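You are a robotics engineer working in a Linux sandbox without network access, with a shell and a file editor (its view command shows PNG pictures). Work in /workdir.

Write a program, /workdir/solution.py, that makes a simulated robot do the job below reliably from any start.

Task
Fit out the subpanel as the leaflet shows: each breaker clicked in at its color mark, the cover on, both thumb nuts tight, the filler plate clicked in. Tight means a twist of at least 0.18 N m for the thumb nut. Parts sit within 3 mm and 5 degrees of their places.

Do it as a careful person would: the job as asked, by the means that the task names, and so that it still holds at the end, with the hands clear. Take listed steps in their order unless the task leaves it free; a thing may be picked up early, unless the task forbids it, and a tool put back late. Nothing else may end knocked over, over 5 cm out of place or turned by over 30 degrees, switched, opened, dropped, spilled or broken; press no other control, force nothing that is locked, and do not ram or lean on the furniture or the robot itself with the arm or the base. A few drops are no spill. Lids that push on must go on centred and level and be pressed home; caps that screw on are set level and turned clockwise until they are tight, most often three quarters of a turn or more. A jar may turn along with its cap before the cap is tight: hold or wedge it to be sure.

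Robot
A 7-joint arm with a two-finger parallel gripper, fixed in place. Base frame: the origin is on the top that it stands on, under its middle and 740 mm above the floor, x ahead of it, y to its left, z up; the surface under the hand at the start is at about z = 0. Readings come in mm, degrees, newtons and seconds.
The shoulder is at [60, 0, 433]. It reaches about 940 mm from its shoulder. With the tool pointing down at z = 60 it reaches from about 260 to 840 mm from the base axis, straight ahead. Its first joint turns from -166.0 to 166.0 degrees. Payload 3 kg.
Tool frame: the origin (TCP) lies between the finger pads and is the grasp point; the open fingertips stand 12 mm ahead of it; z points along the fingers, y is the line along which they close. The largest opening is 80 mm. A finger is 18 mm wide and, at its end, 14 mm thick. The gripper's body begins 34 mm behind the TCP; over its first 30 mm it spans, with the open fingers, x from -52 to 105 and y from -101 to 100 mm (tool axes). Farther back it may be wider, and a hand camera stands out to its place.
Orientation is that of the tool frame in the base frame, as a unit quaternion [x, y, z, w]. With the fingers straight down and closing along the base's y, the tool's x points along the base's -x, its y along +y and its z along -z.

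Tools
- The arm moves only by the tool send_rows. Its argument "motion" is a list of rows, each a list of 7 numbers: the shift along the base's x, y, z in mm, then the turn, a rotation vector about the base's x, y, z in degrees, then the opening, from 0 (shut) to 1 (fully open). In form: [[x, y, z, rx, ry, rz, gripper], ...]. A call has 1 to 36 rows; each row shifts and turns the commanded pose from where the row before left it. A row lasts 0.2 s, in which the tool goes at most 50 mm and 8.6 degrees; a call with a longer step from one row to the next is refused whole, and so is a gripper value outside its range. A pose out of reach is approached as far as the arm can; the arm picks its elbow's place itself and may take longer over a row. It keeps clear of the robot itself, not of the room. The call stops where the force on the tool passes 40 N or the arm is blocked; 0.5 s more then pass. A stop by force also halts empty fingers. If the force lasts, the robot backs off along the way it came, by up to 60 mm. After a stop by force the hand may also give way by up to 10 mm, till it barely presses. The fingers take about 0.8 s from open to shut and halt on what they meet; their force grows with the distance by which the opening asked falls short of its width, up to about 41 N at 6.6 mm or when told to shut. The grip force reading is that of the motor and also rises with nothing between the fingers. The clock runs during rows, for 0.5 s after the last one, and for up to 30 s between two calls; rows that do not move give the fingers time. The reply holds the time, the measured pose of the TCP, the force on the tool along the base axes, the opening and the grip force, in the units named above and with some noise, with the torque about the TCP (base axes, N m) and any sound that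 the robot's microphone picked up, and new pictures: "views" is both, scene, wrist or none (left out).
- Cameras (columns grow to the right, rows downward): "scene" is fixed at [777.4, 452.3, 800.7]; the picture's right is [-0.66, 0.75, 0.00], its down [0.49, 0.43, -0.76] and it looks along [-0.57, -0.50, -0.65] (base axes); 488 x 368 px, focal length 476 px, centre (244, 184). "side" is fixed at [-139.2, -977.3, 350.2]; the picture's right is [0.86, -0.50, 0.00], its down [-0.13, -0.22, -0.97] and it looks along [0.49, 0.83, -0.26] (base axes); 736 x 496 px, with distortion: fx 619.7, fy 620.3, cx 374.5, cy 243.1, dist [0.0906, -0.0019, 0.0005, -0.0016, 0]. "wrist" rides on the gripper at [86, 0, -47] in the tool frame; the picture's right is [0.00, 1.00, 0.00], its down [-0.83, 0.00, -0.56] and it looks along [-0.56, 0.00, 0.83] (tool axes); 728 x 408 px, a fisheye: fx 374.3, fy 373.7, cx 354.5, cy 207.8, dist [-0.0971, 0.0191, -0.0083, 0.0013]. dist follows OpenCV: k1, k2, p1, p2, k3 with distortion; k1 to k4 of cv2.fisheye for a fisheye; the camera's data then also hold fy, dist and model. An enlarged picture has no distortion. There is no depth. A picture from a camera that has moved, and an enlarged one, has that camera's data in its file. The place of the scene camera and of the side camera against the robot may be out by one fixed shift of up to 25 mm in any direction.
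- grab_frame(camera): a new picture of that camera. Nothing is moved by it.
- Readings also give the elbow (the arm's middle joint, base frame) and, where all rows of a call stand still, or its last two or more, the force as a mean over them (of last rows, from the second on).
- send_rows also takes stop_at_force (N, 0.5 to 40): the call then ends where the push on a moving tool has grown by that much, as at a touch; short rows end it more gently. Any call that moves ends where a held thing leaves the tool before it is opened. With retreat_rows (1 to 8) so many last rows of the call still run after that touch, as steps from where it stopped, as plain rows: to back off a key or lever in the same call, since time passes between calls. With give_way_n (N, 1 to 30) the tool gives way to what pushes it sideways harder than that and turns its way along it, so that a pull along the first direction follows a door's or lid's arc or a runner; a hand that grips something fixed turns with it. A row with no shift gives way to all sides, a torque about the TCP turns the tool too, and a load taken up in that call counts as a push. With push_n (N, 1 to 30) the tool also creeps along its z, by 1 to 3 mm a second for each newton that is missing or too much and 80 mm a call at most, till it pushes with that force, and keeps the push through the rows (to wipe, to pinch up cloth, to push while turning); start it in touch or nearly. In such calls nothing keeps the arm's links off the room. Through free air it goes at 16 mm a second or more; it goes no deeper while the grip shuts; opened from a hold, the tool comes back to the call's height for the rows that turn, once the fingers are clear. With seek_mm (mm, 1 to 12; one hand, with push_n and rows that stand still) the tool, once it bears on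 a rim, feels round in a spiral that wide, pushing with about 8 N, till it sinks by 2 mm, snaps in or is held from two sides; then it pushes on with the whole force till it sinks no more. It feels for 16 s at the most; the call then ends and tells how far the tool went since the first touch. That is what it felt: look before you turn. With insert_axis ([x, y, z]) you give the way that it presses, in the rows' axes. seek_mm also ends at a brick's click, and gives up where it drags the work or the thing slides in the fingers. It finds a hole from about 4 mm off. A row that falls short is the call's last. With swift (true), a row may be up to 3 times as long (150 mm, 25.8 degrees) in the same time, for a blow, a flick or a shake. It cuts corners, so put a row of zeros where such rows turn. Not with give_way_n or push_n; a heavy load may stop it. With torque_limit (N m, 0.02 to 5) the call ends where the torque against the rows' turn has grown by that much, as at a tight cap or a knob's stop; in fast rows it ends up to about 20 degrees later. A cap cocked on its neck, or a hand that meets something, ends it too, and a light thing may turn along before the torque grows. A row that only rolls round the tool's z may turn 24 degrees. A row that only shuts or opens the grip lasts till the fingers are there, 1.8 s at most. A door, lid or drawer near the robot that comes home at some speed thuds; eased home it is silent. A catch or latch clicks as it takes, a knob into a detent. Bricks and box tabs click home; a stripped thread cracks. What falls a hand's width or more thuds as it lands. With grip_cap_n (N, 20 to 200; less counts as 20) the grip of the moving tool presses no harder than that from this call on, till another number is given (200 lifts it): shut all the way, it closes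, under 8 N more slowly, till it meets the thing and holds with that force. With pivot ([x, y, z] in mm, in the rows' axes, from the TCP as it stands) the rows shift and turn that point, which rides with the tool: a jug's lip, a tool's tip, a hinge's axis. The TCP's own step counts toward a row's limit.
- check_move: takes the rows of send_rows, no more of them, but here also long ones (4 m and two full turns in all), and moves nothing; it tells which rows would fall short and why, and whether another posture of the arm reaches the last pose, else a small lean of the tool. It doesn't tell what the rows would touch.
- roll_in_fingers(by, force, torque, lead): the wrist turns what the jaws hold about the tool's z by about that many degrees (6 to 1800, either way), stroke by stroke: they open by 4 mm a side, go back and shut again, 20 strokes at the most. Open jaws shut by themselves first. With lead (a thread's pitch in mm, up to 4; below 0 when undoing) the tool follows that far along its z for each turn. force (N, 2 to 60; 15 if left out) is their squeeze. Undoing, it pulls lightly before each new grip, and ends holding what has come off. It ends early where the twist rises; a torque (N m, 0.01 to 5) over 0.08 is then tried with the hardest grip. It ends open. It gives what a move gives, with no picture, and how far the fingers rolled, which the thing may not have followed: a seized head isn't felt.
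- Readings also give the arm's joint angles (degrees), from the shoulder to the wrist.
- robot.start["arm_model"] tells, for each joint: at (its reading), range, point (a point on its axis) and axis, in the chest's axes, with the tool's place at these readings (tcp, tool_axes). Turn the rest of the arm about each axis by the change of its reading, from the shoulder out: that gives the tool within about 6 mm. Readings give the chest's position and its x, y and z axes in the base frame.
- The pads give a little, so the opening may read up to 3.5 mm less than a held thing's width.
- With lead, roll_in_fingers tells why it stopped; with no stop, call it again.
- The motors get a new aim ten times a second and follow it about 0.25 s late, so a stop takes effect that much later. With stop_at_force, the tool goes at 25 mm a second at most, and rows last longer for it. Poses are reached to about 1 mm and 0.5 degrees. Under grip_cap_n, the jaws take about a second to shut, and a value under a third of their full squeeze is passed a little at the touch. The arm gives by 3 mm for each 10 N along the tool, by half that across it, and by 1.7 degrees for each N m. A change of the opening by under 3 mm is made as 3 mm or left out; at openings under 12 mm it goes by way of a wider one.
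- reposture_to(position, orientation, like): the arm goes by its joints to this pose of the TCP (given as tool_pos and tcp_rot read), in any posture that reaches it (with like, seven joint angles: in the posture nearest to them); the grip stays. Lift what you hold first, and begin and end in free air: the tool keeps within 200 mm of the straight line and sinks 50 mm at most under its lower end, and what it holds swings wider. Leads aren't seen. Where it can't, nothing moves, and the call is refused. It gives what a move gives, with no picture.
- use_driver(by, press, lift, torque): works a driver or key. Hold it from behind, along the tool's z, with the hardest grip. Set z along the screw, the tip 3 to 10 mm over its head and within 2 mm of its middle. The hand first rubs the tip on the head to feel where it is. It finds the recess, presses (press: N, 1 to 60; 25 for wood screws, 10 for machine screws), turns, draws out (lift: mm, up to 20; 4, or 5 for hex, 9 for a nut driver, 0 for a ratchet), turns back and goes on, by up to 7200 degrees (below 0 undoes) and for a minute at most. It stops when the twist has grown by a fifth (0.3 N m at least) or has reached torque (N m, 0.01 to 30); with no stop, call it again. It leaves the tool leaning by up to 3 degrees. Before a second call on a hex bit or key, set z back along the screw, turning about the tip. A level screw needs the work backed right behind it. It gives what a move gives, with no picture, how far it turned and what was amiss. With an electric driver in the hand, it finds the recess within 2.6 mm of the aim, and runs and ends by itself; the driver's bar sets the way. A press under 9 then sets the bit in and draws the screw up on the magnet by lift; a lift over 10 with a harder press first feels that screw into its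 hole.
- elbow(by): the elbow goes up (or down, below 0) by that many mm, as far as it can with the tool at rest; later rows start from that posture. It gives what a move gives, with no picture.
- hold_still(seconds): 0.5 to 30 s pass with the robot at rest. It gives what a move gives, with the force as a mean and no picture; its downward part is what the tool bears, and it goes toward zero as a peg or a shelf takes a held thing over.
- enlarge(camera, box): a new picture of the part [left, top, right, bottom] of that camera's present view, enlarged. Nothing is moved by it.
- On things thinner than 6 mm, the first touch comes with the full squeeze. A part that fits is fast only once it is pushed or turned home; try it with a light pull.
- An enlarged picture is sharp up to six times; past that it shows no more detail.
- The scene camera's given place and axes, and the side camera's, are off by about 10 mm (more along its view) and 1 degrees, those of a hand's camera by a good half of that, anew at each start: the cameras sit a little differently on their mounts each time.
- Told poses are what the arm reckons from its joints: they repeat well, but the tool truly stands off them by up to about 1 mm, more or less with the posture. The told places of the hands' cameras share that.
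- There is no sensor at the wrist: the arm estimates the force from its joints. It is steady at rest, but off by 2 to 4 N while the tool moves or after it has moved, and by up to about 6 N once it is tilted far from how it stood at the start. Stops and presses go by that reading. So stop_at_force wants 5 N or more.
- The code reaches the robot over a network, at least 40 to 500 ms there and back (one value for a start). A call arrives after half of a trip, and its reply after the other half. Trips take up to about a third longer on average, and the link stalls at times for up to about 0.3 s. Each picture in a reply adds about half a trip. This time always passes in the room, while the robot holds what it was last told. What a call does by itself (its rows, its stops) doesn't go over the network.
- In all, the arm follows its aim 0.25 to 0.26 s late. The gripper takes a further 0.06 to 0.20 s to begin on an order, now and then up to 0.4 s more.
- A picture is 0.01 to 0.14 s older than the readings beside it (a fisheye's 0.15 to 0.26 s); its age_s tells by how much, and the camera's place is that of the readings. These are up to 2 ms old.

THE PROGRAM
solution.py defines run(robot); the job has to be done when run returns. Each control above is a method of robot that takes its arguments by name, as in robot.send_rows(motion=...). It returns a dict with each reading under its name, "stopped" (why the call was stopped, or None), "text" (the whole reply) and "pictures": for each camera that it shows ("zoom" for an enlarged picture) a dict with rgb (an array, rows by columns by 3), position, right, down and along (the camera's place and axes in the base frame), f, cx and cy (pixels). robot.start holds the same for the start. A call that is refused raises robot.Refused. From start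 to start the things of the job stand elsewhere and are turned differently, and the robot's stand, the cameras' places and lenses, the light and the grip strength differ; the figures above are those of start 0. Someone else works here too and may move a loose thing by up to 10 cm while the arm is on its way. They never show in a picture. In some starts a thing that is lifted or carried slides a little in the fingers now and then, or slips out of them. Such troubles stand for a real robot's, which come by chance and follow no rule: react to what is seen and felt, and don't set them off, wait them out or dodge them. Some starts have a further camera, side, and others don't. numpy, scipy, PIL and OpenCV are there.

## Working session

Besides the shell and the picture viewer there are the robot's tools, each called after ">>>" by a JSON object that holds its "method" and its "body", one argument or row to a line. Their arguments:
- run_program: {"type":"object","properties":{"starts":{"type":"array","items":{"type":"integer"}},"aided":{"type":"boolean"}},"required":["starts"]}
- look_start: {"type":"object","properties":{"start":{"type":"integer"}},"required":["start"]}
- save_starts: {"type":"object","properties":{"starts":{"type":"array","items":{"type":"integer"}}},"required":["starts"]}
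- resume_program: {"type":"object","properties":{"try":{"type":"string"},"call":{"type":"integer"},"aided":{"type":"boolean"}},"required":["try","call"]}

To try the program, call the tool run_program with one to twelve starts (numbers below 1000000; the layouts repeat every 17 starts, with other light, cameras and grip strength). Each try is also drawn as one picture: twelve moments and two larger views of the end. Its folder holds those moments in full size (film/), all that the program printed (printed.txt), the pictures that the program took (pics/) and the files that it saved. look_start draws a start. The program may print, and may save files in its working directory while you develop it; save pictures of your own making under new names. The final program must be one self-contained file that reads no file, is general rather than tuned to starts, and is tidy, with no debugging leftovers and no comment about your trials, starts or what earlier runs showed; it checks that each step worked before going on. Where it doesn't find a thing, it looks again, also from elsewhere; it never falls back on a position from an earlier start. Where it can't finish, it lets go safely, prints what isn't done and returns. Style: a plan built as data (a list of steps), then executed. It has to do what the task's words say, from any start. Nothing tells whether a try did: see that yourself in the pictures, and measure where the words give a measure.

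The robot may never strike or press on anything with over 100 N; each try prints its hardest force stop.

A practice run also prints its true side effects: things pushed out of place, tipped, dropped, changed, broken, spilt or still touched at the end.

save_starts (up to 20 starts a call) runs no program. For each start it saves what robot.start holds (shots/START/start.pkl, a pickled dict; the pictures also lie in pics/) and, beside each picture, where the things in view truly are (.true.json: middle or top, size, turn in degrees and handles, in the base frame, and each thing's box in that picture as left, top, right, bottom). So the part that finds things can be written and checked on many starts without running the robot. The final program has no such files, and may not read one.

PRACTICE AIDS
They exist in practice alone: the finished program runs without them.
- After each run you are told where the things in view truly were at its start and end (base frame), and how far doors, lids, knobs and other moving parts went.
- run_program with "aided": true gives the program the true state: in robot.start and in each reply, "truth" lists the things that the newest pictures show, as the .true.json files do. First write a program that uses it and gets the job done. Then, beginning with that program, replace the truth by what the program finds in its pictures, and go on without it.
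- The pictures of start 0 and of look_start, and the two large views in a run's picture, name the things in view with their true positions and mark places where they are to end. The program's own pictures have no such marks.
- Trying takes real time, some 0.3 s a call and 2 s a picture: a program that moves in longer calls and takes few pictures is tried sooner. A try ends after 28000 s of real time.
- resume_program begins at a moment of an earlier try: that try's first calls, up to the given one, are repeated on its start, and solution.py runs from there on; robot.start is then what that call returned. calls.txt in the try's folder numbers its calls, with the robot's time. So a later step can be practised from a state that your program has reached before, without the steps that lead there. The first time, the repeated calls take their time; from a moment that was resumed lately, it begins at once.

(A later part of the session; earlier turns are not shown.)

```bash
cd /workdir; cat src/h_job.py
```

```text
# --------------------------------------------------------------------------
# The job
# --------------------------------------------------------------------------

@dataclass(eq=False)
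class Fitting:
    """A step that fits one part; places are in the panel's frame. Steps of one stage may change places."""
    stage: int
    words: str
    kind: str
    places: list
    fasten: Callable

    def run(self, fitter):
        return fitter.fit(self)


@dataclass(eq=False)
class Pressing:
    """A step that sees to it that so many catches hold, as a part can jog its neighbour out of its catch.

    The fingertips press on each breaker either side of spot, which is in the breaker's frame."""
    stage: int
    words: str
    catches: int
    spot: tuple
    opening: float

    def run(self, fitter):
        return fitter.press_breakers(self)


# Small level shifts with which a part is offered again, in the panel's frame.
WIGGLES = ((0, 0), (0, 0), (1.1, 0), (-1.1, 0), (0, 1.1), (0, -1.1))
NUT_START, NUT_TRAVEL = STUD_TOP - 3, 6.0
# The twist at which a nut counts as tight, well over what the job asks; and the last joint's stroke in turning it.
TIGHT = 0.28
STROKE = (-160.0, 70.0)


class Fitter:
    def __init__(self, robot):
        self.hand, self.bench = Hand(robot), Bench()
        self.lookout = Lookout(self.hand, self.bench)
        self.held = None  # the thing in the fingers
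        self.hold = None  # the tool in its frame
        self.trail = []  # the way it has come
        self.last_seen = {}  # for each kind, where to look first for a thing that has gone
        self.retakes = 0  # how often in this step a thing was put back for its doubtful hold
        self.doubts = []

    # Taking a thing and putting it down

    def reach_for(self, thing, leg):
        """Brings the hand down to the leg's grip."""
        hand, G = self.hand, thing.pose @ leg.grip.hold
        near = G @ shift(z=-28)
        hand.go(perch_over(G))
        hand.creep(near)
        hand.settle()
        hand.creep(G if leg.grip.width else shift(z=4) @ G)

    def slide(self, thing, leg):
        hand = self.hand
        self.reach_for(thing, leg)
        if hand.move(shift(z=-8) @ hand.aim, step=2, stop_at_force=6):
            raise Trouble("the fingertips found nothing to press on")
        hand.go(shift(z=-1.6) @ hand.aim, rest=1)
        step = leg.goal[:3, 3] - thing.pose[:3, 3]
        thing.pose = leg.goal
        hand.go(pose(step) @ hand.aim, step=5, stop_at_force=18)

    def take(self, thing, leg):
        hand = self.hand
        self.reach_for(thing, leg)
        hand.jaws(0)
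        if not -4.5 < hand.gap - leg.grip.width < 2 or hand.gap < 1.5:
            hand.jaws(leg.grip.opening)
            raise Trouble("the fingers did not close on it")
        self.held, self.hold, self.trail = thing, leg.grip.hold, [hand.aim]

    def carry(self, way):
        hand = self.hand
        hand.go(way[0] if self.held.astray else shift(z=12) @ hand.aim, step=20, stop_at_force=16)
        self.trail += way
        hand.go(*way, step=30, rest=2)

    def forget(self, thing, near):
        self.bench.things.remove(thing)
        self.last_seen[thing.kind] = near * [1, 1, 0]

    def check_gap(self):
        if self.hand.gap < 1.5:
            thing, self.held = self.held, None
            self.forget(thing, self.hand.pose[:3, 3])
            raise Trouble("it slipped out of the fingers")

    def check_hold(self, exact=True):
        """Follows a small slide in the fingers; after a larger one, a part that has to sit exactly is taken anew."""
        self.check_gap()
        hold, support = self.lookout.hold_of(self.held, self.hold)
        slid, turned = apart(inv(hold), inv(self.hold))
        if exact and not self.held.astray and self.retakes < 2 and (support < 0.3 or slid > 7 or turned > 5):
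            self.retakes += 1
            raise Trouble("it has slid in the fingers")
        if support > 0.2 and (slid > 2 or turned > 2.5):
            self.hold = hold

    def lower(self, T, force=7.0, past=4.0):
        """Brings the tool straight down to T until it touches; gives the height over T at which it did."""
        hand = self.hand
        if hand.aim[2, 3] - T[2, 3] < 7 or hand.move(shift(z=6) @ T, step=20, stop_at_force=force):
            hand.move(shift(z=-past) @ T, step=2, stop_at_force=force)
        self.check_gap()
        return hand.pose[2, 3] - T[2, 3]

    def let_go(self, at):
        self.held.pose, self.held = at, None
        self.hand.jaws(min(max(self.hand.gap + 14, 24), FULL_GAP))

    def set_down(self, goal):
        T = goal @ self.hold
        self.hand.go(pose([*T[:2, 3], self.hand.aim[2, 3]], T[:3, :3]))
        if self.lower(T, past=12 if self.held.astray else 4) > (25 if self.held.astray else 7):
            raise Trouble("it met something before it was down on the bench")
        self.held.astray = False
        self.let_go(self.held.shape.settled(goal))

    def back_off(self):
        hand = self.hand
        hand.settle()
        if hand.aim[2, 3] < UNSEEN_TOP:
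            first = shift(z=12) @ hand.aim if hand.gap < 1.5 else hand.aim @ shift(z=-28)
            hand.move(first, perch_over(hand.aim), step=25)

    def put_back(self):
        """Takes the held thing back the way it came."""
        hand, way = self.hand, self.trail[1:]
        self.check_gap()
        if way:
            way = way[min(range(len(way)), key=lambda k: apart(way[k], hand.pose)[0])::-1]
            hand.move(shift(z=max(0, way[0][2, 3] - hand.aim[2, 3])) @ hand.aim, step=15)
            hand.move(*way, step=25)
        self.lower(self.trail[0], past=10)
        self.let_go(self.held.pose)

    def recover(self):
        """Frees the hand and draws it back."""
        if self.held:
            with suppress(Trouble):
                self.put_back()
        self.held = None
        self.back_off()

    # Fitting

    def over(self, place, height, wiggle=(0, 0)):
        """Brings the held thing exactly over its place, and gives the tool's pose there."""
        T = place @ shift(*wiggle) @ self.hold
        self.hand.move(shift(z=height) @ T, step=20, stop_at_force=8)
        self.hand.settle()
        self.hand.move(shift(z=height) @ T, stop_at_force=8)
        return T

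    def feel_in(self, T, force, slack):
        """Presses the held thing down towards T, feeling round wherever it bears; tells whether it got there."""
        hand = self.hand
        height = hand.pose[2, 3] - T[2, 3]
        for _ in range(3):
            hand.move(rest=3, push_n=force, seek_mm=4)
            before, height = height, hand.pose[2, 3] - T[2, 3]
            self.check_gap()
            if height < slack or before - height < 2:
                break
        return height < slack

    def press(self, done):
        """Presses down on what lies just under the fingertips, harder each time, till done() holds."""
        deep = shift(z=-22) @ self.hand.aim
        for force, step in ((22, 2), (30, 3), (38, 5)):
            self.hand.move(deep, step=step, stop_at_force=force)
            self.hand.settle()
            if done():
                return

    def press_home(self, T):
        """Lets go of a thing that sits in its place and presses on its shoulders; takes it again if it has not clicked."""
        hand, released = self.hand, self.hand.aim
        hand.jaws(max(hand.gap + 5.5, 13))
        if not hand.clicked:
            hand.move(shift(z=max(0, released[2, 3] - T[2, 3])) @ T)
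        self.press(lambda: hand.clicked)
        if hand.clicked:
            return True
        hand.move(released, rest=1)
        hand.jaws(0)
        return False

    def click_in(self, place, clear):
        hand = self.hand
        for wiggle in WIGGLES:
            T = self.over(place, clear, wiggle)
            hand.sounds = ""
            if clear > 20:
                hand.move(shift(z=15) @ T, step=20, stop_at_force=8)
            if self.feel_in(T, 14, 5) and self.press_home(T):
                return
            hand.go(shift(z=clear) @ T, step=10, rest=2)
            self.check_hold()
        raise Trouble("it does not click in")

    def fit_breaker(self, place, aside):
        if np.any(aside):
            self.hand.creep(pose(unit(aside) * 8 + 20 * UP) @ place @ self.hold)
        self.click_in(pose(unit(aside)) @ place, 16 if np.any(aside) else 80)

    def press_breakers(self, step):
        hand = self.hand
        tips = [thing.pose @ shift(*step.spot) for thing in self.bench.things if thing.fitted and "breaker" in thing.kind]
        tips.sort(key=lambda T: T[:3, 3] @ T[:3, 0])
        ways = [[shift(z=50 + FINGERTIP) @ T @ turn("z", yaw) @ TOOL_DOWN for T in tips] for yaw in (0, 180)]

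        def all_hold():
            return hand.catches >= step.catches

        for _ in range(2):
            if all_hold():
                return True
            hand.jaws(step.opening)
            with suppress(Trouble):
                for above in self.lookout.stand_at(ways) or []:
                    hand.go(above)
                    hand.creep(shift(z=-45) @ above)
                    self.press(all_hold)
                    hand.go(above)
            self.back_off()
        if not all_hold():
            self.doubts.append(f"{step.words}: one was heard to pop out, and not to click in again")
        return True

    def fit_filler(self, place, aside):
        self.click_in(place, 14)

    def put_over_studs(self, place, clear, slack):
        hand = self.hand
        for wiggle in WIGGLES:
            T = self.over(place, clear, wiggle)
            if self.lower(T) < slack or self.feel_in(T, 9, slack):
                return
            hand.go(shift(z=clear) @ hand.aim, step=10, rest=2)
            self.check_hold()
        raise Trouble("it does not go over the stud")

    def fit_cover(self, place, aside):
        self.put_over_studs(place, 16, 2.5)

    def fit_nut(self, place, aside):
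        """Runs the nut down in brisk strokes; it is tight once it has withstood that twist and three slow ones."""
        hand, withstood = self.hand, 0
        self.put_over_studs(place, 7, 1.6)
        lowest = hand.aim[2, 3] - NUT_TRAVEL
        for _ in range(30):
            first = hand.joints[6]
            stroke, spin = (45, 3) if withstood else (max(STROKE[1] - first, 1), 20)
            withstood = 0 if hand.roll(stroke, spin, torque_limit=TIGHT) else withstood + 1
            if withstood == 4:
                hand.roll(30, 3)  # finger tight: as far as the pads can take it
                return
            hand.jaws(36)
            hand.move(shift(z=max((first - hand.joints[6]) / 360, lowest - hand.aim[2, 3])) @ hand.aim)
            hand.roll(STROKE[0] - hand.joints[6], 20)
            hand.jaws(0)
            self.check_gap()
        if hand.move(shift(z=7) @ hand.aim, step=2, stop_at_force=6):
            raise Trouble("its thread does not take")
        self.doubts.append("tightening a thumb nut, which is on its thread but never withstood the twist")

    # A step from start to end

    def aside_of(self, step, place):
        """How far from its place a breaker comes down, to keep off those that are in."""
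        offsets = [apply(inv(place), thing.middle)[0] for thing in self.bench.things if thing.fitted]
        return -14 * sum(np.sign(x) for x in offsets if abs(x) < 45) * place[:3, 0] * ("breaker" in step.kind)

    def choose(self, step, banned):
        """The next leg for the step, with a thing that is astray if that can be taken."""
        places = [self.lookout.panel.pose @ place for place in step.places]
        aside = self.aside_of(step, places[0])
        fallen = Solids(*[(thing.pose, thing.shape.boxes) for thing in self.bench.things
                          if thing.astray and thing.kind != step.kind])
        if Solids((np.eye(4), SHAPES[step.kind].boxes)).gap(places[0][None], fallen)[0] < 0:
            return None
        planners = [Planner(self.bench, thing, places, aside, banned)
                    for thing in self.bench.all(step.kind) if not thing.fitted]
        for astray, stage in product((True, False), range(4)):
            options = [(planner.thing, planner.leg(stage)) for planner in planners if planner.thing.astray == astray]
            if any(leg for _, leg in options):
                return *min((option for option in options if option[1]), key=lambda option: option[1].cost), aside
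        return None

    def run_leg(self, step, thing, leg, aside):
        if not leg.grip.width:
            self.slide(thing, leg)
        else:
            self.take(thing, leg)
            self.carry(leg.way)
            self.check_hold(exact=leg.final)
            if leg.final:
                step.fasten(self, leg.goal, aside)
                thing.fitted, thing.astray = True, False
                if self.held:
                    self.let_go(leg.goal)
            else:
                self.set_down(leg.goal)
        self.back_off()

    def try_leg(self, step, thing, leg, aside):
        """Runs the leg if a close look finds the thing as it was planned for; tells whether the arm could get there."""
        hand, planned = self.hand, thing.pose
        hand.jaws(leg.grip.opening)
        if not hand.swing(leg.posture, self.bench.room()):
            return False
        if not (thing.astray or self.lookout.confirm(thing)):
            self.forget(thing, thing.middle)
            raise Trouble("it is not where it was")
        if (np.array(apart(planned, thing.pose)) <= (5, 5)).all():
            if not hand.can_pass([*approach(thing.pose @ leg.grip.hold), *leg.way, leg.goal @ leg.grip.hold]):
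                return False
            self.run_leg(step, thing, leg, aside)
        return True

    def look_for(self, kind, suspect):
        """Seeks what is missing of a kind, and anew what is astray or has given trouble time and again."""
        for thing in self.bench.all(kind):
            if thing.astray or thing is suspect:
                self.forget(thing, thing.middle)
        self.lookout.seek(kind, self.last_seen.get(kind, self.hand.pose[:3, 3] * [1, 1, 0]), suspect is not None)

    def fit(self, step):
        """Tells whether the step got done."""
        banned, troubles, self.retakes = [], 0, 0
        thing, spot, search = None, None, True
        for _ in range(24):
            try:
                if search:
                    if thing in self.bench.things and not self.lookout.at_panel(spot, 0):
                        self.lookout.glance(spot)
                    self.look_for(step.kind, thing if troubles % 3 == 2 else None)
                search, choice = False, self.choose(step, banned)
                if choice is None:
                    return False
                thing, leg, aside = choice
                if not self.try_leg(step, thing, leg, aside):
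                    banned.append(leg.posture)
                if thing.fitted:
                    return True
            except Trouble as trouble:
                print(f"{step.words}: {trouble}")
                spot, search, troubles = self.hand.pose[:3, 3] * [1, 1, 0], True, troubles + 1
                self.recover()
                if troubles == 9:
                    break
        return bool(thing and thing.fitted)


def build_plan():
    plan, slot = [], 0
    for colour, poles in MARKS:
        plan.append(Fitting(0, f"the {colour} breaker at slot {slot + 1}", f"{colour} breaker",
                            [shift(slot_x(slot, poles), SLOT_Y, SEAT)], Fitter.fit_breaker))
        slot += poles
    plan.append(Pressing(1, "pressing the breakers home", len(MARKS), (0, 0, SHOULDER_TOP), 52.0))
    plan.append(Fitting(2, "the cover", "cover", [shift(z=RIM)], Fitter.fit_cover))
    plan += [Fitting(3, f"the {side} thumb nut", "thumb nut", [shift(*stud, NUT_START)], Fitter.fit_nut)
             for side, stud in zip(("left", "right"), STUDS)]
    plan.append(Fitting(4, "the filler plate", "filler plate",
                        [flat(slot_x(slot), SLOT_Y, yaw, FILLER_SEAT) for yaw in (0, 180)], Fitter.fit_filler))
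    plan.append(Pressing(5, "the last check of the breakers", len(MARKS) + 1, (0, -8, NOSE_TOP), 22.0))
    return plan


def execute(fitter, plan):
    """Takes the steps off the plan as they get done; one that fails is tried again after the rest of its stage."""
    failures = Counter()
    while plan:
        stage = [step for step in plan if step.stage == plan[0].stage]
        step = min(stage, key=failures.__getitem__)
        if failures[step] >= 3:
            return
        if step.run(fitter):
            plan.remove(step)
        else:
            failures[step] += 1


def run(robot):
    fitter, plan = Fitter(robot), build_plan()
    try:
        fitter.lookout.survey()
        execute(fitter, plan)
    except Trouble as trouble:
        print(f"Giving up: {trouble}")
    with suppress(Trouble):
        fitter.recover()
    undone = [step.words for step in plan] + fitter.doubts
    print("Not done: " + "; ".join(undone) if undone else "The subpanel is fitted out.")
```

```bash
cd /workdir; cat src/e_hand.py src/g_look.py
```

```text
# --------------------------------------------------------------------------
# The hand: moving, gripping, looking
# --------------------------------------------------------------------------

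class Trouble(Exception):
    """Something did not go as planned."""


class Hand:
    def __init__(self, robot):
        self.robot = robot
        self.reply = robot.start
        self.aim = self.pose
        self.opening = min(1.0, self.gap / FULL_GAP)
        self.mount = np.eye(4)
        self.lens = None
        self.stop = ""  # why the last move that fell short did so
        self.sounds = ""
        self.catches = 0  # how many were heard to take, less those heard to let go

    @property
    def pose(self):
        return pose(self.reply["tool_pos"], Rotation.from_quat(self.reply["tcp_rot"]).as_matrix())

    @property
    def joints(self):
        return np.array(self.reply["joint angles"], float)

    @property
    def gap(self):
        return self.reply["finger_gap"]

    @property
    def force(self):
        return np.array(self.reply.get("mean force", self.reply["force"]), float)

    @property
    def clicked(self):
        """Whether a catch was heard to take, and not to let go again."""
        return self.sounds.rfind("snap") > self.sounds.rfind("pop")

    def call(self, control, **arguments):
        try:
            reply = getattr(self.robot, control)(**arguments)
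        except self.robot.Refused as refusal:
            raise Trouble(f"{control} was refused: {refusal}") from None
        if "tool_pos" in reply:
            self.reply = reply
        heard = " ".join(line for line in reply["text"].splitlines() if line.startswith("heard"))
        self.sounds += heard
        self.catches += heard.count("snap") - heard.count("pop")
        return reply

    def rows(self, poses):
        return [np.r_[B[:3, 3] - A[:3, 3], rotvec(B[:3, :3] @ A[:3, :3].T), self.opening].round(5).tolist()
                for A, B in zip(poses, poses[1:])]

    def can_pass(self, waypoints):
        return not self.call("check_move", motion=self.rows([self.aim, *waypoints])).get("would fall short")

    def move(self, *waypoints, step=40.0, spin=8.0, rest=0, **options):
        """Takes the tool through the waypoints, step mm and spin degrees a row; tells whether it got there."""
        rows = self.rows(fill_in([self.aim, *waypoints], step, spin)) if waypoints else []
        rows += [[0.0] * 6 + [self.opening]] * rest
        for first in range(0, len(rows), 36):
            reply = self.call("send_rows", motion=rows[first:first + 36], **options)
            if reply["stopped"] or "out of reach" in reply["text"]:
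                if "left the tool" in str(reply["stopped"]):
                    self.call("hold_still", seconds=1)  # for the jaws to shut, so that their gap tells of the loss
                self.stop, self.aim = reply["stopped"] or "out of reach", self.pose
                return False
        if "push_n" in options:
            self.aim = self.pose
        elif waypoints:
            self.aim = waypoints[-1]
        return True

    def go(self, *waypoints, **options):
        if not self.move(*waypoints, **options):
            raise Trouble(self.stop.split(";")[0])

    def creep(self, *waypoints):
        """Moves slowly, and gives up at a touch."""
        self.go(*waypoints, step=20, stop_at_force=8)

    def roll(self, degrees, spin, **options):
        """Rolls the tool about the fingers; tells whether it met no twist that stopped it."""
        self.move(*[self.aim @ turn("z", degrees * share) for share in (0.5, 1)], spin=spin, **options)
        return not self.reply["stopped"]

    def settle(self):
        """Lets the arm come to rest, and reckons further moves from where it truly is."""
        self.move(rest=2)
        self.aim = self.pose

    def jaws(self, width):
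        if abs(width - self.opening * FULL_GAP) > 0.1:
            self.opening = width / FULL_GAP
            self.move(rest=1)

    def reposture(self, joints, splits=2):
        T = tool_at(joints)
        try:
            self.call("reposture_to", position=T[:3, 3].tolist(), like=joints.tolist(),
                      orientation=Rotation.from_matrix(T[:3, :3]).as_quat().tolist())
        except Trouble:
            if not splits:
                raise
            self.reposture((self.joints + joints) / 2, splits - 1)
            self.reposture(joints, splits - 1)
        self.aim = self.pose if self.reply["stopped"] else T
        if self.reply["stopped"]:
            raise Trouble(f"the arm was stopped: {self.reply['stopped']}")

    def swing(self, joints, room):
        """Takes the empty hand to a posture, round the things in the room; tells whether there was a way."""
        if np.abs(joints - self.joints).max() < 0.5:
            return True
        route = find_route(self.joints, joints, PALM + fingers(self.opening * FULL_GAP), room)
        for posture in route:
            self.reposture(posture)
        return bool(route) and self.move(rest=1)

    def look(self, screens, points=None):
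        """The whole picture, or the part of it round the points enlarged."""
        screens = [*screens, (self.pose, finger_boxes(self.gap) + PALM_BOXES)]
        if points is None:
            self.lens = View(self.call("grab_frame", camera="wrist")["pictures"]["wrist"], self.mount, screens)
            return self.lens
        pixels = self.lens.pixels(apply(inv(self.pose @ CAMERA_ON_TOOL @ self.mount), points))
        low, high = pixels.min(0), pixels.max(0)
        half = np.minimum(max((high - low).max() / 2, 45), self.lens.size / 2)
        middle = np.clip((low + high) / 2, half, self.lens.size - half)
        frame = np.r_[middle - half, middle + half].round().astype(int).tolist()
        return View(self.call("enlarge", camera="wrist", box=frame)["pictures"]["zoom"], self.mount, screens)


# --------------------------------------------------------------------------
# Looking the bench over
# --------------------------------------------------------------------------

PARTS = {"blue breaker": 2, "red breaker": 2, "green breaker": 1, "yellow breaker": 1, "thumb nut": 2, "filler plate": 1}
# The small parts are easily taken for a stain: they have to show more of their colours or of their edges.
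PROOF = {"filler plate": (0.72, 0.25), "thumb nut": (0.3, 0.28)}
# Places for the camera: reach from the shoulder, height and outward pitch.
OVERLOOKS = ((360, 560, 0), (500, 600, 0), (560, 560, 15))


def bearing_of(point):
    return math.degrees(math.atan2(point[1] - SHOULDER[1], point[0] - SHOULDER[0]))


def blobs(chart):
    """Points where something small stands out from the bench, the clearest first."""
    layer = dict(zip(PAINTS, np.maximum(chart.evidence, 0)))
    bare = (chart.seen & (np.abs(chart.tones[..., 1:]).max(-1) < 0.14)).astype(np.float32)
    solid = np.max([layer[paint] for paint in ("black", "white", *COLOURS)], axis=0)
    found = []
    for strength, size in ((solid, 13), (np.maximum(layer["brass"], layer["yellow"]), 6)):
        score = chart.blurred(strength, size) - chart.blurred(strength, 4 * size)
        score *= np.minimum(1, 2.2 * chart.blurred(bare, 3.5 * size) / (chart.blurred(np.float32(chart.seen), 3.5 * size) + 0.01))
        width = int(4 * size / chart.cell) | 1
        peaks = (score == cv2.dilate(score, np.ones((width, width)))) & (score > 0.13) & chart.seen
        found += zip(score[peaks], chart.grid[peaks])
    return [point for _, point in sorted(found, key=lambda entry: -entry[0])]


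def shows_colour(thing, charts):
    """Whether a breaker's handle and mark, where they are in sight, show in its own colour."""
    shape, votes, count = thing.shape, Counter(), 0
    coloured = np.isin(shape.paints, COLOURS)
    if not coloured.any():
        return True
    for chart in charts:
        spots = apply(thing.pose, shape.spots[coloured & (shown(shape, apply(inv(thing.pose), chart.view.eye)) > 0)])
        for paint in COLOURS:
            signs, bare = chart.read(PAINTS.index(paint), spots)
            votes[paint] += (signs > 0.3).sum()
        count += bare.sum()
    own = votes.pop(shape.paints[coloured][0])
    return own > max(0.15 * count, *votes.values())


def identify(view, point):
    """The part that stands near the point, if any."""
    chart, found = Chart(view, point, 110, 1.5), []
    for kind in PARTS:
        shape = SHAPES[kind]
        poses = [flat(*point[:2], yaw) @ rest for rest in shape.rests for yaw in ([0] if shape.round else range(0, 360, 15))]
        evidence, share, support, T = locate(shape, chart, poses, 18 if shape.round else 40)
        least_share, least_support = PROOF.get(kind, (0.3, 0.2))
        if share > least_share and support > least_support and share * support > 0.1:
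            found.append((evidence * support, Thing(kind, T)))
    found.sort(key=lambda entry: -entry[0])
    return next((thing for score, thing in found if score > 0.65 * found[0][0] and shows_colour(thing, [chart])), None)


def align(mount, panel, sightings):
    """The camera's mount and the panel's pose that agree best with sightings (view, model points, pixels)."""
    def solution(x):
        return twist(x[:6]), flat(*panel[:2, 3], yaw_of(panel)) @ flat(*x[6:])

    def misfit(x):
        camera, T = solution(x)
        misses = [(view.pixels(apply(inv(view.told @ camera) @ T, points)) - pixels).ravel() * 6 / math.sqrt(len(points))
                  for view, points, pixels in sightings]
        return np.concatenate([*misses, x / [6, 6, 6, 0.6, 0.6, 0.6, 30, 30, 5]])

    return solution(least_squares(misfit, np.r_[mount[:3, 3], rotvec(mount[:3, :3]), np.zeros(3)], loss="soft_l1").x)


class Lookout:
    """Keeps the notes of the bench true to what the wrist camera sees."""

    def __init__(self, hand, bench):
        self.hand, self.bench = hand, bench

    @property
    def panel(self):
        return self.bench.all("panel")[0]

    def at_panel(self, point, margin):
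        return (np.abs(apply(inv(self.panel.pose), point)[:2]) < self.panel.shape.bounds[1, :2] + margin).all()

    def look(self, points=None, without=None):
        return self.hand.look(self.bench.screens(without), points)

    def stand_at(self, ways):
        """Brings the tool to the start of the way that the arm can follow best, and gives that way."""
        room, options = self.bench.room(), []
        for way in ways:
            poses = fill_in(way)
            if hand_clearance(poses, PALM + fingers(0), room).min() > 20:
                options += [(awkwardness(path).max() + np.abs(path[0] - self.hand.joints).max() / 25, path, way)
                            for path in follow(postures(way[0], 8.0), poses) if joint_slack(path).min() > 2]
        options = (option for option in sorted(options, key=lambda option: option[0])
                   if arm_clearance(option[1], PALM, room).min() > 22)
        return next((way for _, path, way in islice(options, 3) if self.hand.swing(path[0], room)), None)

    def overlooks(self, near, stride):
        """Pictures from above, stride degrees apart round the arm; those of the place near the point first."""
        self.hand.jaws(0)
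        first = np.clip(bearing_of(near), -85, 85)
        bearings = [bearing for bearing in first + stride * np.arange(-10, 11) if abs(bearing) < 105]
        cameras = [flat(*SHOULDER[:2], bearing) @ shift(reach, 0, height) @ turn("y", -pitch) @ TOOL_DOWN @ turn("z", 90)
                   for (reach, height, pitch), bearing in product(OVERLOOKS, bearings)]
        for camera in sorted(cameras, key=lambda T: np.linalg.norm((apply(T, [0, -30, 580]) - near)[:2])):
            if self.stand_at([[camera @ inv(CAMERA_ON_TOOL)]]):
                yield self.look()

    def side_views(self, point, half):
        """Enlarged pictures from three sides of what lies within half of the point."""
        self.hand.jaws(FULL_GAP)
        for side in (180, 60, -60):
            cameras = [flat(*point[:2], bearing_of(point) + side + aside, point[2]) @ turn("y", 20)
                       @ shift(z=190 + half) @ TOOL_DOWN @ turn("z", roll)
                       for aside, roll in product((0, 30, -30), range(0, 360, 45))]
            if self.stand_at([[camera @ inv(CAMERA_ON_TOOL)] for camera in cameras]):
                yield self.look(point + corners(box(-half, half, -half, half, 0, 0)) * 0.8)

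    def find_large(self, kind, near, poses=None):
        """Finds the panel, the leaflet or the cover: near one of the poses, or else anywhere."""
        shape = SHAPES[kind]
        for view in self.overlooks(near, 38):
            chart = Chart(view, view.eye, 720, 4.0)
            anywhere = [flat(*view.eye[:2], yaw) for yaw in range(0, 360, 12)]
            _, share, support, T = locate(shape, chart, poses or anywhere, 170 if poses else 400, lift=5)
            if share > 0.4 and support > 0.25 and share * support > 0.15:
                thing = Thing(kind, T)
                self.bench.add(thing)
                return thing, view
        raise Trouble(f"the {kind} is nowhere to be seen")

    def missing(self, kinds):
        return [kind for kind in kinds if len(self.bench.all(kind)) < PARTS.get(kind, 1)]

    def strangers(self, view, near, radius, blanks):
        """Notes the parts near a point that the view shows and the notes do not; yields after each spot looked at."""
        for point in blobs(Chart(view, view.eye, 620, 3.5, floor=12)):
            if (np.linalg.norm((point - SHOULDER)[:2]) < 930 and np.linalg.norm((point - near)[:2]) < radius
                    and np.linalg.norm((point - view.eye)[:2]) < 520 and self.bench.solids().point_gap(point) > 14
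                    and sum(np.linalg.norm(point - blank) < 30 for blank in blanks) < 2):
                thing = identify(self.look(point + corners(box(-70, 70, -70, 70, 0, 0))), point)
                if not (thing and self.note(thing)):
                    blanks.append(point)
                yield point

    def find_parts(self, kinds, near, most_views=None):
        """Looks over the bench until none of the parts of these kinds is missing."""
        blanks = []
        for count, view in enumerate(islice(self.overlooks(near, 20), most_views)):
            if any(not self.missing(kinds) for _ in self.strangers(view, near, 340 + 25 * count, blanks)):
                return

    def glance(self, point):
        """Looks for a part that has been moved to about the point."""
        for view in islice(self.overlooks(point, 20), 1):
            list(self.strangers(view, point, 130, []))

    def note(self, found):
        """Notes a part as newly found or, with all of its kind known, as moved; tells whether it is news."""
        if self.bench.solids().point_gap(found.middle) < 5:
            return False
        if not self.missing([found.kind]):
            others = [thing for thing in self.bench.all(found.kind)
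                      if not thing.fitted and np.linalg.norm(thing.middle - found.middle) < 150]
            if not others:
                return False
            self.bench.things.remove(min(others, key=lambda thing: np.linalg.norm(thing.middle - found.middle)))
        self.bench.add(found)
        return True

    def rummage(self, kind, near):
        """Looks round a point, and again from closer by, for a thing that may lie any way up."""
        shape, point = SHAPES[kind], np.r_[near[:2], 50]
        size = np.ptp(shape.bounds, axis=0).max()
        for half, least_share in ((150 + 0.4 * size, 0.05), (50 + 0.5 * size, 0.11)):
            charts = [Chart(view, point, half + 40, half / 90, point[2], self.bench.things)
                      for view in self.side_views(point, half)]
            if len(charts) < 2:
                return
            _, share, support, T = Rummage(shape, charts).locate(point * [1, 1, 0] + box(-half, half, -half, half, 0, 150))
            if share < least_share or support < 0.2:
                return
            point = apply(T, shape.middle)
        rest = shape.settled(T)
        resting = abs(apply(rest, shape.middle)[2] - point[2]) < 4.5 and apart(rest, T)[1] < (2 if size > 100 else 7)
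        thing = Thing(kind, rest if resting else T, astray=not resting)
        if share > 0.25 or shows_colour(thing, charts):
            self.bench.add(thing)

    def find_flat(self, kind, near, most_views=None):
        if kind in PARTS:
            self.find_parts([kind], near, most_views)
        else:
            with suppress(Trouble):
                self.find_large(kind, near)

    def seek(self, kind, near, suspect=False):
        """Looks for a thing that has gone from near the point; suspect says that it may well not lie flat."""
        searches = [lambda: self.find_flat(kind, near, 3), lambda: self.rummage(kind, near)]
        if suspect or kind not in PARTS or self.at_panel(near, 80):
            searches.reverse()
        for search in (*searches, lambda: self.rummage(kind, self.panel.middle), lambda: self.find_flat(kind, near)):
            if self.missing([kind]):
                search()

    def calibrate(self, views):
        """Learns how the camera sits on the hand, from these and further pictures of the panel."""
        hand, panel = self.hand, self.panel
        points = edge_points(panel.shape, 12)[0]

        def sighting(view, doubt):
            view.camera = view.told @ hand.mount
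            view.screens = [screen for screen in view.screens if screen[1] is not panel.shape.boxes]
            T = panel.pose
            if doubt > 6:
                T = locate(panel.shape, Chart(view, panel.middle, 400, 3.0), [T], doubt, lift=6)[3]
            T, _ = refine(panel.shape, [view], T, [4, 4, 4, 1, 1, 1], (4, 2.5, 1.5, 1) if doubt > 2 else (1.5, 1))
            shown = points[view.shows(view.project(apply(T, points))) & ~view.hides(apply(T, points))]
            return view, shown, view.project(apply(T, shown))

        sightings = [sighting(view, 25) for view in views]
        outward = unit(panel.pose[:2, 3] - SHOULDER[:2])
        spot = panel.pose[:2, 3] + outward * max(0, 345 - np.linalg.norm(panel.pose[:2, 3] - SHOULDER[:2]))
        across = np.array([-outward[1], outward[0]])
        for height, doubt, rolls in ((400, 20, (-90, 90)), (205, 4, (135, 45, -45, -135))):
            way = self.stand_at([flat(*spot + across * side * roll / 135, bearing_of(spot) + start + roll, height) @ TOOL_DOWN
                                 for roll in np.linspace(rolls[0], rolls[-1], 7)]
                                for side, start in product((80, -80), (0, 45, -45, 90, -90, 180)))
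            if way is None:
                raise Trouble("the camera cannot be brought over the panel")
            stride = 6 // (len(rolls) - 1)
            for k in range(0, 7, stride):
                hand.go(*way[max(0, k - stride + 1):k + 1], rest=2)
                views.append(self.look())
                sightings.append(sighting(views[-1], doubt))
                hand.mount, panel.pose = align(hand.mount, panel.pose, sightings)
        hand.mount, panel.pose = align(hand.mount, panel.pose, [sighting(view, 1) for view in views])

    def survey(self):
        hand = self.hand
        hand.go(shift(z=max(0, UNSEEN_TOP + 60 - hand.aim[2, 3])) @ hand.aim)
        panel, view = self.find_large("panel", hand.aim[:3, 3] + [400, 0, 0])
        behind = [panel.pose @ flat(0, 265, yaw) @ SHAPES["leaflet"].rests[0] for yaw in (-4, 4)]
        leaflet, leaflet_view = self.find_large("leaflet", behind[0][:3, 3], behind)
        self.calibrate([view, leaflet_view])
        leaflet.pose = locate(leaflet.shape, Chart(leaflet_view, leaflet.middle, 600, 4.0), [leaflet.pose], 30, lift=2)[3]
        self.find_large("cover", apply(panel.pose, [-250, 0, 0]))
        self.find_parts(PARTS, apply(panel.pose, [350, -40, 0]))
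        self.bench.mark_ground()

    def confirm(self, thing):
        """Measures a thing anew from close by; tells whether it is still about where it was."""
        shape = thing.shape
        size = np.ptp(shape.bounds, axis=0).max()
        view = self.look(apply(thing.pose, corners(shape.bounds + [[-14], [14]])), without=thing)
        chart = Chart(view, thing.middle, size + 70, size / 110 + 0.5)
        found = locate(shape, chart, [thing.pose], 10)
        if "breaker" in thing.kind:
            end_for_end = locate(shape, chart, [shape.settled(found[3] @ turn("z", 180))], 10)
            found = end_for_end if end_for_end[0] * end_for_end[2] > 1.08 * found[0] * found[2] else found
        _, share, support, T = found
        if support < 0.22 or share < 0.2:
            return False
        thing.pose = T
        return True

    def hold_of(self, thing, hold):
        """How the fingers hold a thing that may have slid between them."""
        tool = self.hand.pose
        T = tool @ inv(hold)
        view = self.hand.look([], apply(T, corners(thing.shape.bounds + [[-8], [8]])))
        T, support = refine(thing.shape, [view], T, [2, 0.4, 2, 0.7, 4, 0.7], (3, 1.6, 0.9, 0.6), tool[:3, :3])
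        return inv(T) @ tool, support
```

```bash
cd /workdir; cat src/f_plan.py
```

```text
# --------------------------------------------------------------------------
# What stands on the bench, and how a thing can be carried across it
# --------------------------------------------------------------------------

UNSEEN_TOP = 470.0
LOOSE_TOP = 88.0
CARRY_HEIGHTS = ((88, 88), (88, 105), (105, 105), (88, 117), (117, 117), (88, 129), (129, 129), (152, 152))
GRIP_TILTS = (0, 22, -22, 27, -27, 13, -13, 35, -35, 43, -43)
MOST_EFFORT = 900


@dataclass(eq=False)
class Thing:
    kind: str
    pose: np.ndarray
    fitted: bool = False
    astray: bool = False  # it has fallen into the panel, or lies on or against something

    @property
    def shape(self):
        return SHAPES[self.kind]

    @property
    def middle(self):
        return apply(self.pose, self.shape.middle)

    @property
    def corners(self):
        return apply(self.pose, corners(self.shape.bounds))


class Bench:
    def __init__(self):
        self.things = []
        self.feet = np.zeros((0, 2), np.float32)  # where things have stood
        self.ground = None  # the outline of the stretch of bench that the work was laid out on

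    def add(self, thing):
        self.things.append(thing)
        feet = thing.corners[thing.corners[:, 2] < thing.corners[:, 2].min() + 10, :2]
        self.feet = np.concatenate([self.feet, feet]).astype(np.float32)

    def mark_ground(self):
        self.ground = cv2.convexHull(self.feet)

    def all(self, kind):
        return [thing for thing in self.things if thing.kind == kind]

    def screens(self, without=None):
        return [(np.eye(4), [*STAND_BOXES, TRUNK_BOX]),
                *[(thing.pose, thing.shape.boxes) for thing in self.things if thing is not without]]

    def solids(self, without=None):
        return STAND + Solids(*[(thing.pose, thing.shape.bulk) for thing in self.things if thing is not without])

    def room(self, without=None):
        """All that the arm has to keep clear of, the unseen space round the work included."""
        known = np.concatenate([self.feet, corners(box(-200, 200, -200, 200, 0, 0))[:, :2]])
        outwards = [turn("z", angle) for angle in range(0, 360, 30)]
        wall = [box(0, 900, -1200, 1200, 0, UNSEEN_TOP)]
        fence = [(T @ shift((known @ T[:2, 0]).max() + 250 if self.all("leaflet") else 240), wall) for T in outwards]
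        return self.solids(without) + Solids(*fence)

    def inside(self, point):
        """How far a point lies within the ground, and so away from the bench's edges."""
        return cv2.pointPolygonTest(self.ground, (float(point[0]), float(point[1])), True)


@dataclass(eq=False)
class Grip:
    hold: np.ndarray  # the tool in the thing's frame
    width: float  # nothing for a fingertip that presses on the thing
    fitting: bool = False
    cost: float = 0.0
    play: float = 14.0

    @property
    def opening(self):
        return min(max(self.width, 10) + self.play, FULL_GAP) if self.width else 0.0


@dataclass(eq=False)
class Leg:
    """One move of a thing: the grip, the posture at the perch, the tool's way and the thing's goal."""
    grip: Grip
    posture: np.ndarray
    way: list
    goal: np.ndarray
    cost: float
    final: bool = False


def perch_over(G):
    """Where the hand waits and looks before it goes to G."""
    back = G @ shift(z=-70)
    return shift(z=max(0, 135 - back[2, 3])) @ back


def approach(G):
    return [perch_over(G), G @ shift(z=-28), G]


def tilt_of(T):
    return math.degrees(math.acos(np.clip(-T[2, 2], -1, 1)))


@cache
def grips(shape, up):
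    """The ways to close the fingers on a thing that lies with its direction up uppermost, the best first."""
    down, own, found = -np.array(up, float), Solids((np.eye(4), shape.boxes)), []
    depth = (corners(shape.bounds) @ down).max()
    tips = corners(box(-9, 9, 0, 0, 0, FINGERTIP))
    for rank, pinch in enumerate(shape.pinches):
        axis = np.eye(3)[pinch.axis]
        if abs(axis @ down) > 0.5:
            continue
        for tilt, y in product(GRIP_TILTS, (axis, -axis)):
            z = twist(np.r_[0, 0, 0, tilt * axis])[:3, :3] @ down
            hold = pose(pinch.point, np.array([np.cross(y, z), y, z]).T)
            hold[2, 3] += max(0, pinch.ledge + 2.6 - apply(hold, tips)[:, 2].min())
            hold[:3, 3] -= down * max(0, (apply(hold, tips) @ down).max() + 1.8 - depth)
            holds = np.array([shift(z=extra) @ hold for extra in (0, 1, 2)])
            clear = (PALM + fingers(pinch.width + 2)).gap(holds, own) > 0.5
            for yaw in range(0, 180, 30) if shape.round else [0]:
                if clear.any():
                    found.append(Grip(turn("z", yaw) @ holds[clear.argmax()], pinch.width,
                                      rank == 0 and z[2] < -0.999, abs(tilt) / 4 + 2 * rank))
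    return sorted(found, key=lambda grip: grip.cost)


def odd_grips(shape, T, room):
    """The ways to close the fingers anywhere on a thing that lies anyhow at T and has little room, the best first."""
    down, own, found = -T[2, :3], Solids((np.eye(4), shape.boxes)), []
    offsets = np.array(list(product(np.arange(-55, 56, 5.0), [0], np.arange(-55, 56, 5.0))))
    for pinch, tilt, side, yaw in product(shape.pinches, GRIP_TILTS, (1, -1), range(0, 180, 30) if shape.round else [0]):
        y = side * np.eye(3)[pinch.axis]
        if abs(y @ down) > 0.75:
            continue
        z = twist(np.r_[0, 0, 0, tilt * y])[:3, :3] @ unit(down - (y @ down) * y)
        hold = pose(pinch.point, np.array([np.cross(y, z), y, z]).T)
        pads = np.array(list(product((-6, -2, 2, 6), (1 - pinch.width / 2, pinch.width / 2 - 1), (-4, 0, 4, 8))))
        covered = (own.point_gap(apply(hold, offsets[:, None] + pads)) < 0.1).reshape(-1, 4, 2, 4).all(2).mean((1, 2))
        holds = np.array([hold @ pose(offset) for offset in offsets[covered > 0.3]]).reshape(-1, 4, 4)
        usable = (PALM + fingers(pinch.width + 5)).gap(holds, own) > 2
        holds, covered = turn("z", yaw) @ holds[usable], covered[covered > 0.3][usable]
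        clear = hand_clearance(T @ holds, PALM, room) > 6
        for play, fine in ((14, 0), (9, 4)):
            spaces = hand_clearance(T @ holds, fingers(min(max(pinch.width, 10) + play, FULL_GAP)), room) * clear
            for k in np.flatnonzero(spaces > 2.5):
                lever = np.linalg.norm(np.cross(holds[k, :3, 3] - shape.middle, holds[k, :3, 1]))
                cost = fine + tilt_of(T @ holds[k]) / 6 + lever / 4 - min(spaces[k], 6) - 10 * covered[k]
                found.append(Grip(holds[k], pinch.width, False, cost, play))
    return sorted(found, key=lambda grip: grip.cost)


def presses(shape, T, heading):
    """The ways to set the shut fingertips on a thing so that it slides along heading and does not tip."""
    spots, middle = apply(T, shape.spots), apply(T, shape.middle)
    usable = (unit(shape.normals) @ T[2, :3] > 0.9) & ~np.isin(shape.paints, COLOURS)
    usable[usable] = ~rays_blocked(apply(inv(T), middle + 1e5 * UP), shape.spots[usable], shape.boxes)
    foot = cv2.convexHull(spots[spots[:, 2] < spots[:, 2].min() + 1, :2].astype(np.float32))
    steady = [p for p in spots[usable] if all(cv2.pointPolygonTest(foot, tuple(q[:2]), True) > spare
                                              for q, spare in ((p, 4), (p + 0.6 * p[2] * heading, -2.5)))]
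    if not steady:
        return
    outward = math.degrees(math.atan2(middle[1] - SHOULDER[1], middle[0] - SHOULDER[0]))
    points = [min(steady, key=lambda p: np.linalg.norm((p - aim)[:2])) for aim in (middle, middle + 14 * heading)]
    for point, tilt, yaw, flip in product(points, (0, 25, 38), (0, 180, 30, -30, 60, -60, 90, -90, 135, -135), (0, 180)):
        G = pose(point) @ turn("z", outward + yaw) @ turn("y", -tilt) @ turn("z", flip) @ TOOL_DOWN
        yield Grip(inv(T) @ G @ shift(9 * np.sign(round(G[2, 0], 3)), 0, -FINGERTIP), 0.0)


def yaw_and_slope(T):
    """The heading of the tool's closing line, and the tool's turn once that heading is taken out."""
    yaw = math.degrees(math.atan2(-T[0, 1], T[1, 1]))
    return yaw, turn("z", -yaw) @ pose(turn=T[:3, :3])


def sweeps(A, B):
    """Ways from A to B, round the arm's foot or straight, each with a cost."""
    (yaw_a, slope_a), (yaw_b, slope_b) = yaw_and_slope(A), yaw_and_slope(B)
    a, b = (complex(*(T[:2, 3] - SHOULDER[:2])) for T in (A, B))
    swing = np.angle(b / a)
    roll = (yaw_b - yaw_a - math.degrees(swing) + 180) % 360 - 180
    shares = np.linspace(0, 1, 9)
    slopes = [between(slope_a, slope_b, share) for share in shares]
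    heights = np.interp(shares, (0, 0.5) if B[2, 3] > A[2, 3] else (0.5, 1), (A[2, 3], B[2, 3]))
    tracks = [(abs(a) + radial * (abs(b) - abs(a))) * np.exp(1j * (np.angle(a) + shares * swing))
              for radial in (shares, 1 - (1 - shares) ** 3, shares ** 3)]
    for detour, track in enumerate([*tracks, a + shares * (b - a)]):
        for spin in (roll, roll - math.copysign(360, roll))[:1 + (abs(roll) > 50)]:
            yaws = yaw_a + shares * (math.degrees(swing) + spin)
            yield abs(spin) / 25 + 1.5 * detour, [flat(SHOULDER[0] + p.real, SHOULDER[1] + p.imag, yaw, z) @ slope
                                                  for p, yaw, z, slope in zip(track, yaws, heights, slopes)]


def cheapest(legs, count):
    """The best of the first few legs that there are."""
    return min(islice(filter(None, legs), count), key=lambda leg: leg.cost, default=None)


class Planner:
    """Finds the next leg that brings a thing to its place, by way of the bench if it has to be taken anew."""

    def __init__(self, bench, thing, places, aside=(0, 0, 0), banned=()):
        self.bench, self.thing, self.shape, self.places = bench, thing, thing.shape, places
        self.room = bench.room(without=thing)
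        self.aside, self.banned = aside, banned
        self.known, self.effort = {}, 0

    def stances(self, G, opening, spare):
        """The postures at the perch from which the hand may come to G, if there is room for it there."""
        key = G.round(2).tobytes(), opening, spare
            poses, jaws = fill_in(approach(G), 14), fingers(opening)
            fits = (len(self.clear_postures(G, spare)) and hand_clearance(poses, PALM, self.room).min() > 6 + spare
                    and jaws.lowest(poses).min() > 1 and jaws.gap(poses, self.room).min() > 2.5 + spare)
            self.known[key] = self.clear_postures(poses[0], spare) if fits else ()

    def clear_postures(self, T, spare):
        found = postures(T, 8.0)
        found = found[joint_slack(found) > 2 + spare]
        for other in self.banned:
            found = found[np.abs(found - other).max(1) > 25]
        return found[arm_clearance(found, PALM, self.room) > 20 + spare] if len(found) else found

    def course(self, starts, G, way, load, spare):
        """The cost and first posture of the best way for the arm to come to G and go on from there."""
        coming, going = fill_in(approach(G), 30, 9), fill_in([G, *way], 30, 9)
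        paths = follow(starts, np.concatenate([coming, going[1:]]))
        paths = paths[joint_slack(paths[:, -1]) > 2 + spare]
        costs = awkwardness(paths[:, ::2]).max(1, initial=0)
        self.effort += 1
        for k in np.argsort(costs)[:8]:
            if (arm_clearance(paths[k, len(coming) - 1:], PALM + load, self.room).min() > 18 + spare
                    and arm_clearance(paths[k, :len(coming)], PALM, self.room).min() > 18 + spare):
                return costs[k], paths[k, 0]
        return None

    def ways(self, G, T, load, spare):
        """Ways through the air from over G to over T that keep the hand and its load clear."""
        lows = [load.lowest(X[None])[0] for X in (G, T)]
        carried, outward = load + PALM, unit(G[:2, 3] - SHOULDER[:2])
        for sidestep in range(0, 100, 12):
            low = pose(np.r_[sidestep * outward, 16]) @ G
            if carried.gap(fill_in([low, shift(z=130) @ low]), STAND).min() > 12:
                break
        rise = [shift(z=16) @ G, low] if sidestep else []
        tried = set()
        for first, last in CARRY_HEIGHTS:
            if last < lows[1] + 16:
                continue
            for cost, sweep in sweeps(shift(z=first - lows[0] - 16) @ low, shift(z=last - lows[1]) @ T):
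                poses = fill_in(sweep, 25, 10)
                if (cost not in tried and load.lowest(poses).min() > LOOSE_TOP - 25
                        and carried.gap(poses, self.room).min() > 10 + spare):
                    tried.add(cost)
                    yield cost + (first + last) / 60, rise + sweep

    def carry(self, start, goal, grip, final, spare):
        G, T = start @ grip.hold, goal @ grip.hold
        starts = self.stances(G, grip.opening, spare) if tilt_of(T) < 80 and self.effort < MOST_EFFORT else ()
        if not len(starts) or not (final or len(self.stances(T, grip.opening, 4.0))):
            return None
        load = Solids((inv(grip.hold), self.shape.boxes))
        for cost, way in islice(self.ways(G, pose(self.aside) @ T if final else T, load, spare), 4):
            found = self.course(starts, G, [*way, T], load, spare)
            if found:
                return Leg(grip, found[1], way, goal, found[0] + cost + grip.cost + max(0, tilt_of(T) - 69), final)
        return None

    def carries(self, start, goal, final=False, spare=0.0):
        up = start[2, :3] * (np.abs(start[2, :3]) == np.abs(start[2, :3]).max())
        return (self.carry(start, goal, grip, final, spare)
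                for grip in grips(self.shape, tuple(np.sign(up))) if grip.fitting or not final)

    def finishes(self, start, spare=0.0):
        return (leg for place in self.places for leg in self.carries(start, place, True, spare))

    def merit(self, points, liked=400.0):
        """How handy each spot on the bench is: near the liked reach, with no tall thing close by."""
        reach = np.linalg.norm(points - SHOULDER[:2], axis=1)
        space = self.room.point_gap(np.c_[points, np.full(len(points), 70.0)])
        return np.minimum(space, 130) - np.maximum(0, liked - 80 - reach) - np.maximum(0, reach - liked) * 0.6

    def stops(self, rest):
        """For one bare spot of the bench after another, the poses in which the thing could rest there."""
        ticks = np.arange(-900, 901, 25.0)
        points = np.array([point for point in product(ticks, ticks) if self.bench.inside(point) > 10])
        radius = np.linalg.norm(np.ptp(self.shape.bounds, axis=0)[:2]) / 2
        points = points[self.room.point_gap(np.c_[points, np.full(len(points), 5.0)]) > radius + 8]
        target = self.places[0][:2, 3]
        liked = min(np.linalg.norm(target - SHOULDER[:2]) + 70, 470)
        merits = (self.merit(points, liked) - np.linalg.norm(points - target, axis=1) / 8
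                  + np.minimum([self.bench.inside(point) for point in points], 70))
        chosen = []
        for point in points[np.argsort(-merits)]:
            if len(chosen) < 8 and all(np.linalg.norm(point - other) > 65 for other in chosen):
                chosen.append(point)
                yield [flat(*point, yaw) @ rest for yaw in ([0] if self.shape.round else range(0, 360, 30))]

    def stand_ups(self, start, spare=0.0):
        """Legs that leave the thing upright where it can be taken for fitting."""
        for poses in self.stages:
            legs = [cheapest(self.carries(start, stage, spare=spare), 1) for stage in poses]
            yield from (leg for leg in sorted(filter(None, legs), key=lambda leg: leg.cost) if self.serves(leg.goal))

    def serves(self, stage):
        key = stage.tobytes()
            self.known[key] = any(self.finishes(stage, 2.0))

    def turnings(self, start):
        """Legs that leave the thing on the same side, where it can be stood up."""
        rest = max(self.shape.rests, key=lambda T: T[2, :3] @ start[2, :3])
        for halfway in chain.from_iterable(self.stops(rest)):
            leg = cheapest(self.carries(start, halfway), 1)
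            if leg and any(self.stand_ups(halfway, 2.0)):
                yield leg

    def rescues(self, start):
        """Legs that bring a thing that is astray to the bench: upright if they can, and at worst as it lies."""
        rests = [*self.shape.rests, self.shape.resting(pose(turn=start[:3, :3]))]
        stops = [list(islice(self.stops(rest), 4)) for rest in rests]
        fines = [0] + [25] * (len(rests) - 2) + [68]
        for grip in odd_grips(self.shape, start, self.room)[:400]:
            if len(self.stances(start @ grip.hold, grip.opening, 0.0)):
                for k in np.argsort([fine + tilt_of(rest @ grip.hold) for fine, rest in zip(fines, rests)]):
                    for poses in stops[k]:
                        yield cheapest((self.carry(start, goal, grip, False, 0.0) for goal in poses), 6)

    def slides(self, start):
        """Legs that slide the thing under a fingertip to a handier spot."""
        steps = np.array([turn("z", angle)[:3, 0] * length for angle in range(0, 360, 20) for length in (30, 55, 80)])
        here = self.thing.middle
        gains = self.merit((here + steps)[:, :2]) - self.merit(here[None, :2])
        body = Solids((np.eye(4), self.shape.boxes))
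        gap = min(6.0, body.gap(start[None], self.room)[0] - 1)
        for step in steps[np.argsort(-gains)][:(gains > 8).sum()]:
            goal = pose(step) @ start
            if (self.bench.inside(here + step) < min(10, self.bench.inside(here))
                    or body.gap(fill_in([start, goal], 8), self.room).min() < gap):
                continue
            for grip in presses(self.shape, start, unit(step)):
                G, T = start @ grip.hold, goal @ grip.hold
                starts = self.stances(G, 0.0, 0.0)
                found = len(starts) and len(self.stances(T, 0.0, 0.0)) and self.course(starts, G, [T], Solids(), 0.0)
                if found and (PALM + fingers(0)).gap(fill_in([G, T]), self.room).min() > 4:
                    yield Leg(grip, found[1], [T], goal, found[0])

    @cached_property
    def stages(self):
        return list(self.stops(self.shape.rests[0]))

    def leg(self, stage):
        """A leg that fits the thing (stage 0), or that brings it one, two or three legs short of that."""
        legs = (self.finishes, self.rescues) if self.thing.astray else (self.finishes, self.stand_ups, self.turnings, self.slides)
        return cheapest(legs[stage](self.thing.pose), 1 if stage else 4) if stage < len(legs) else None
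```

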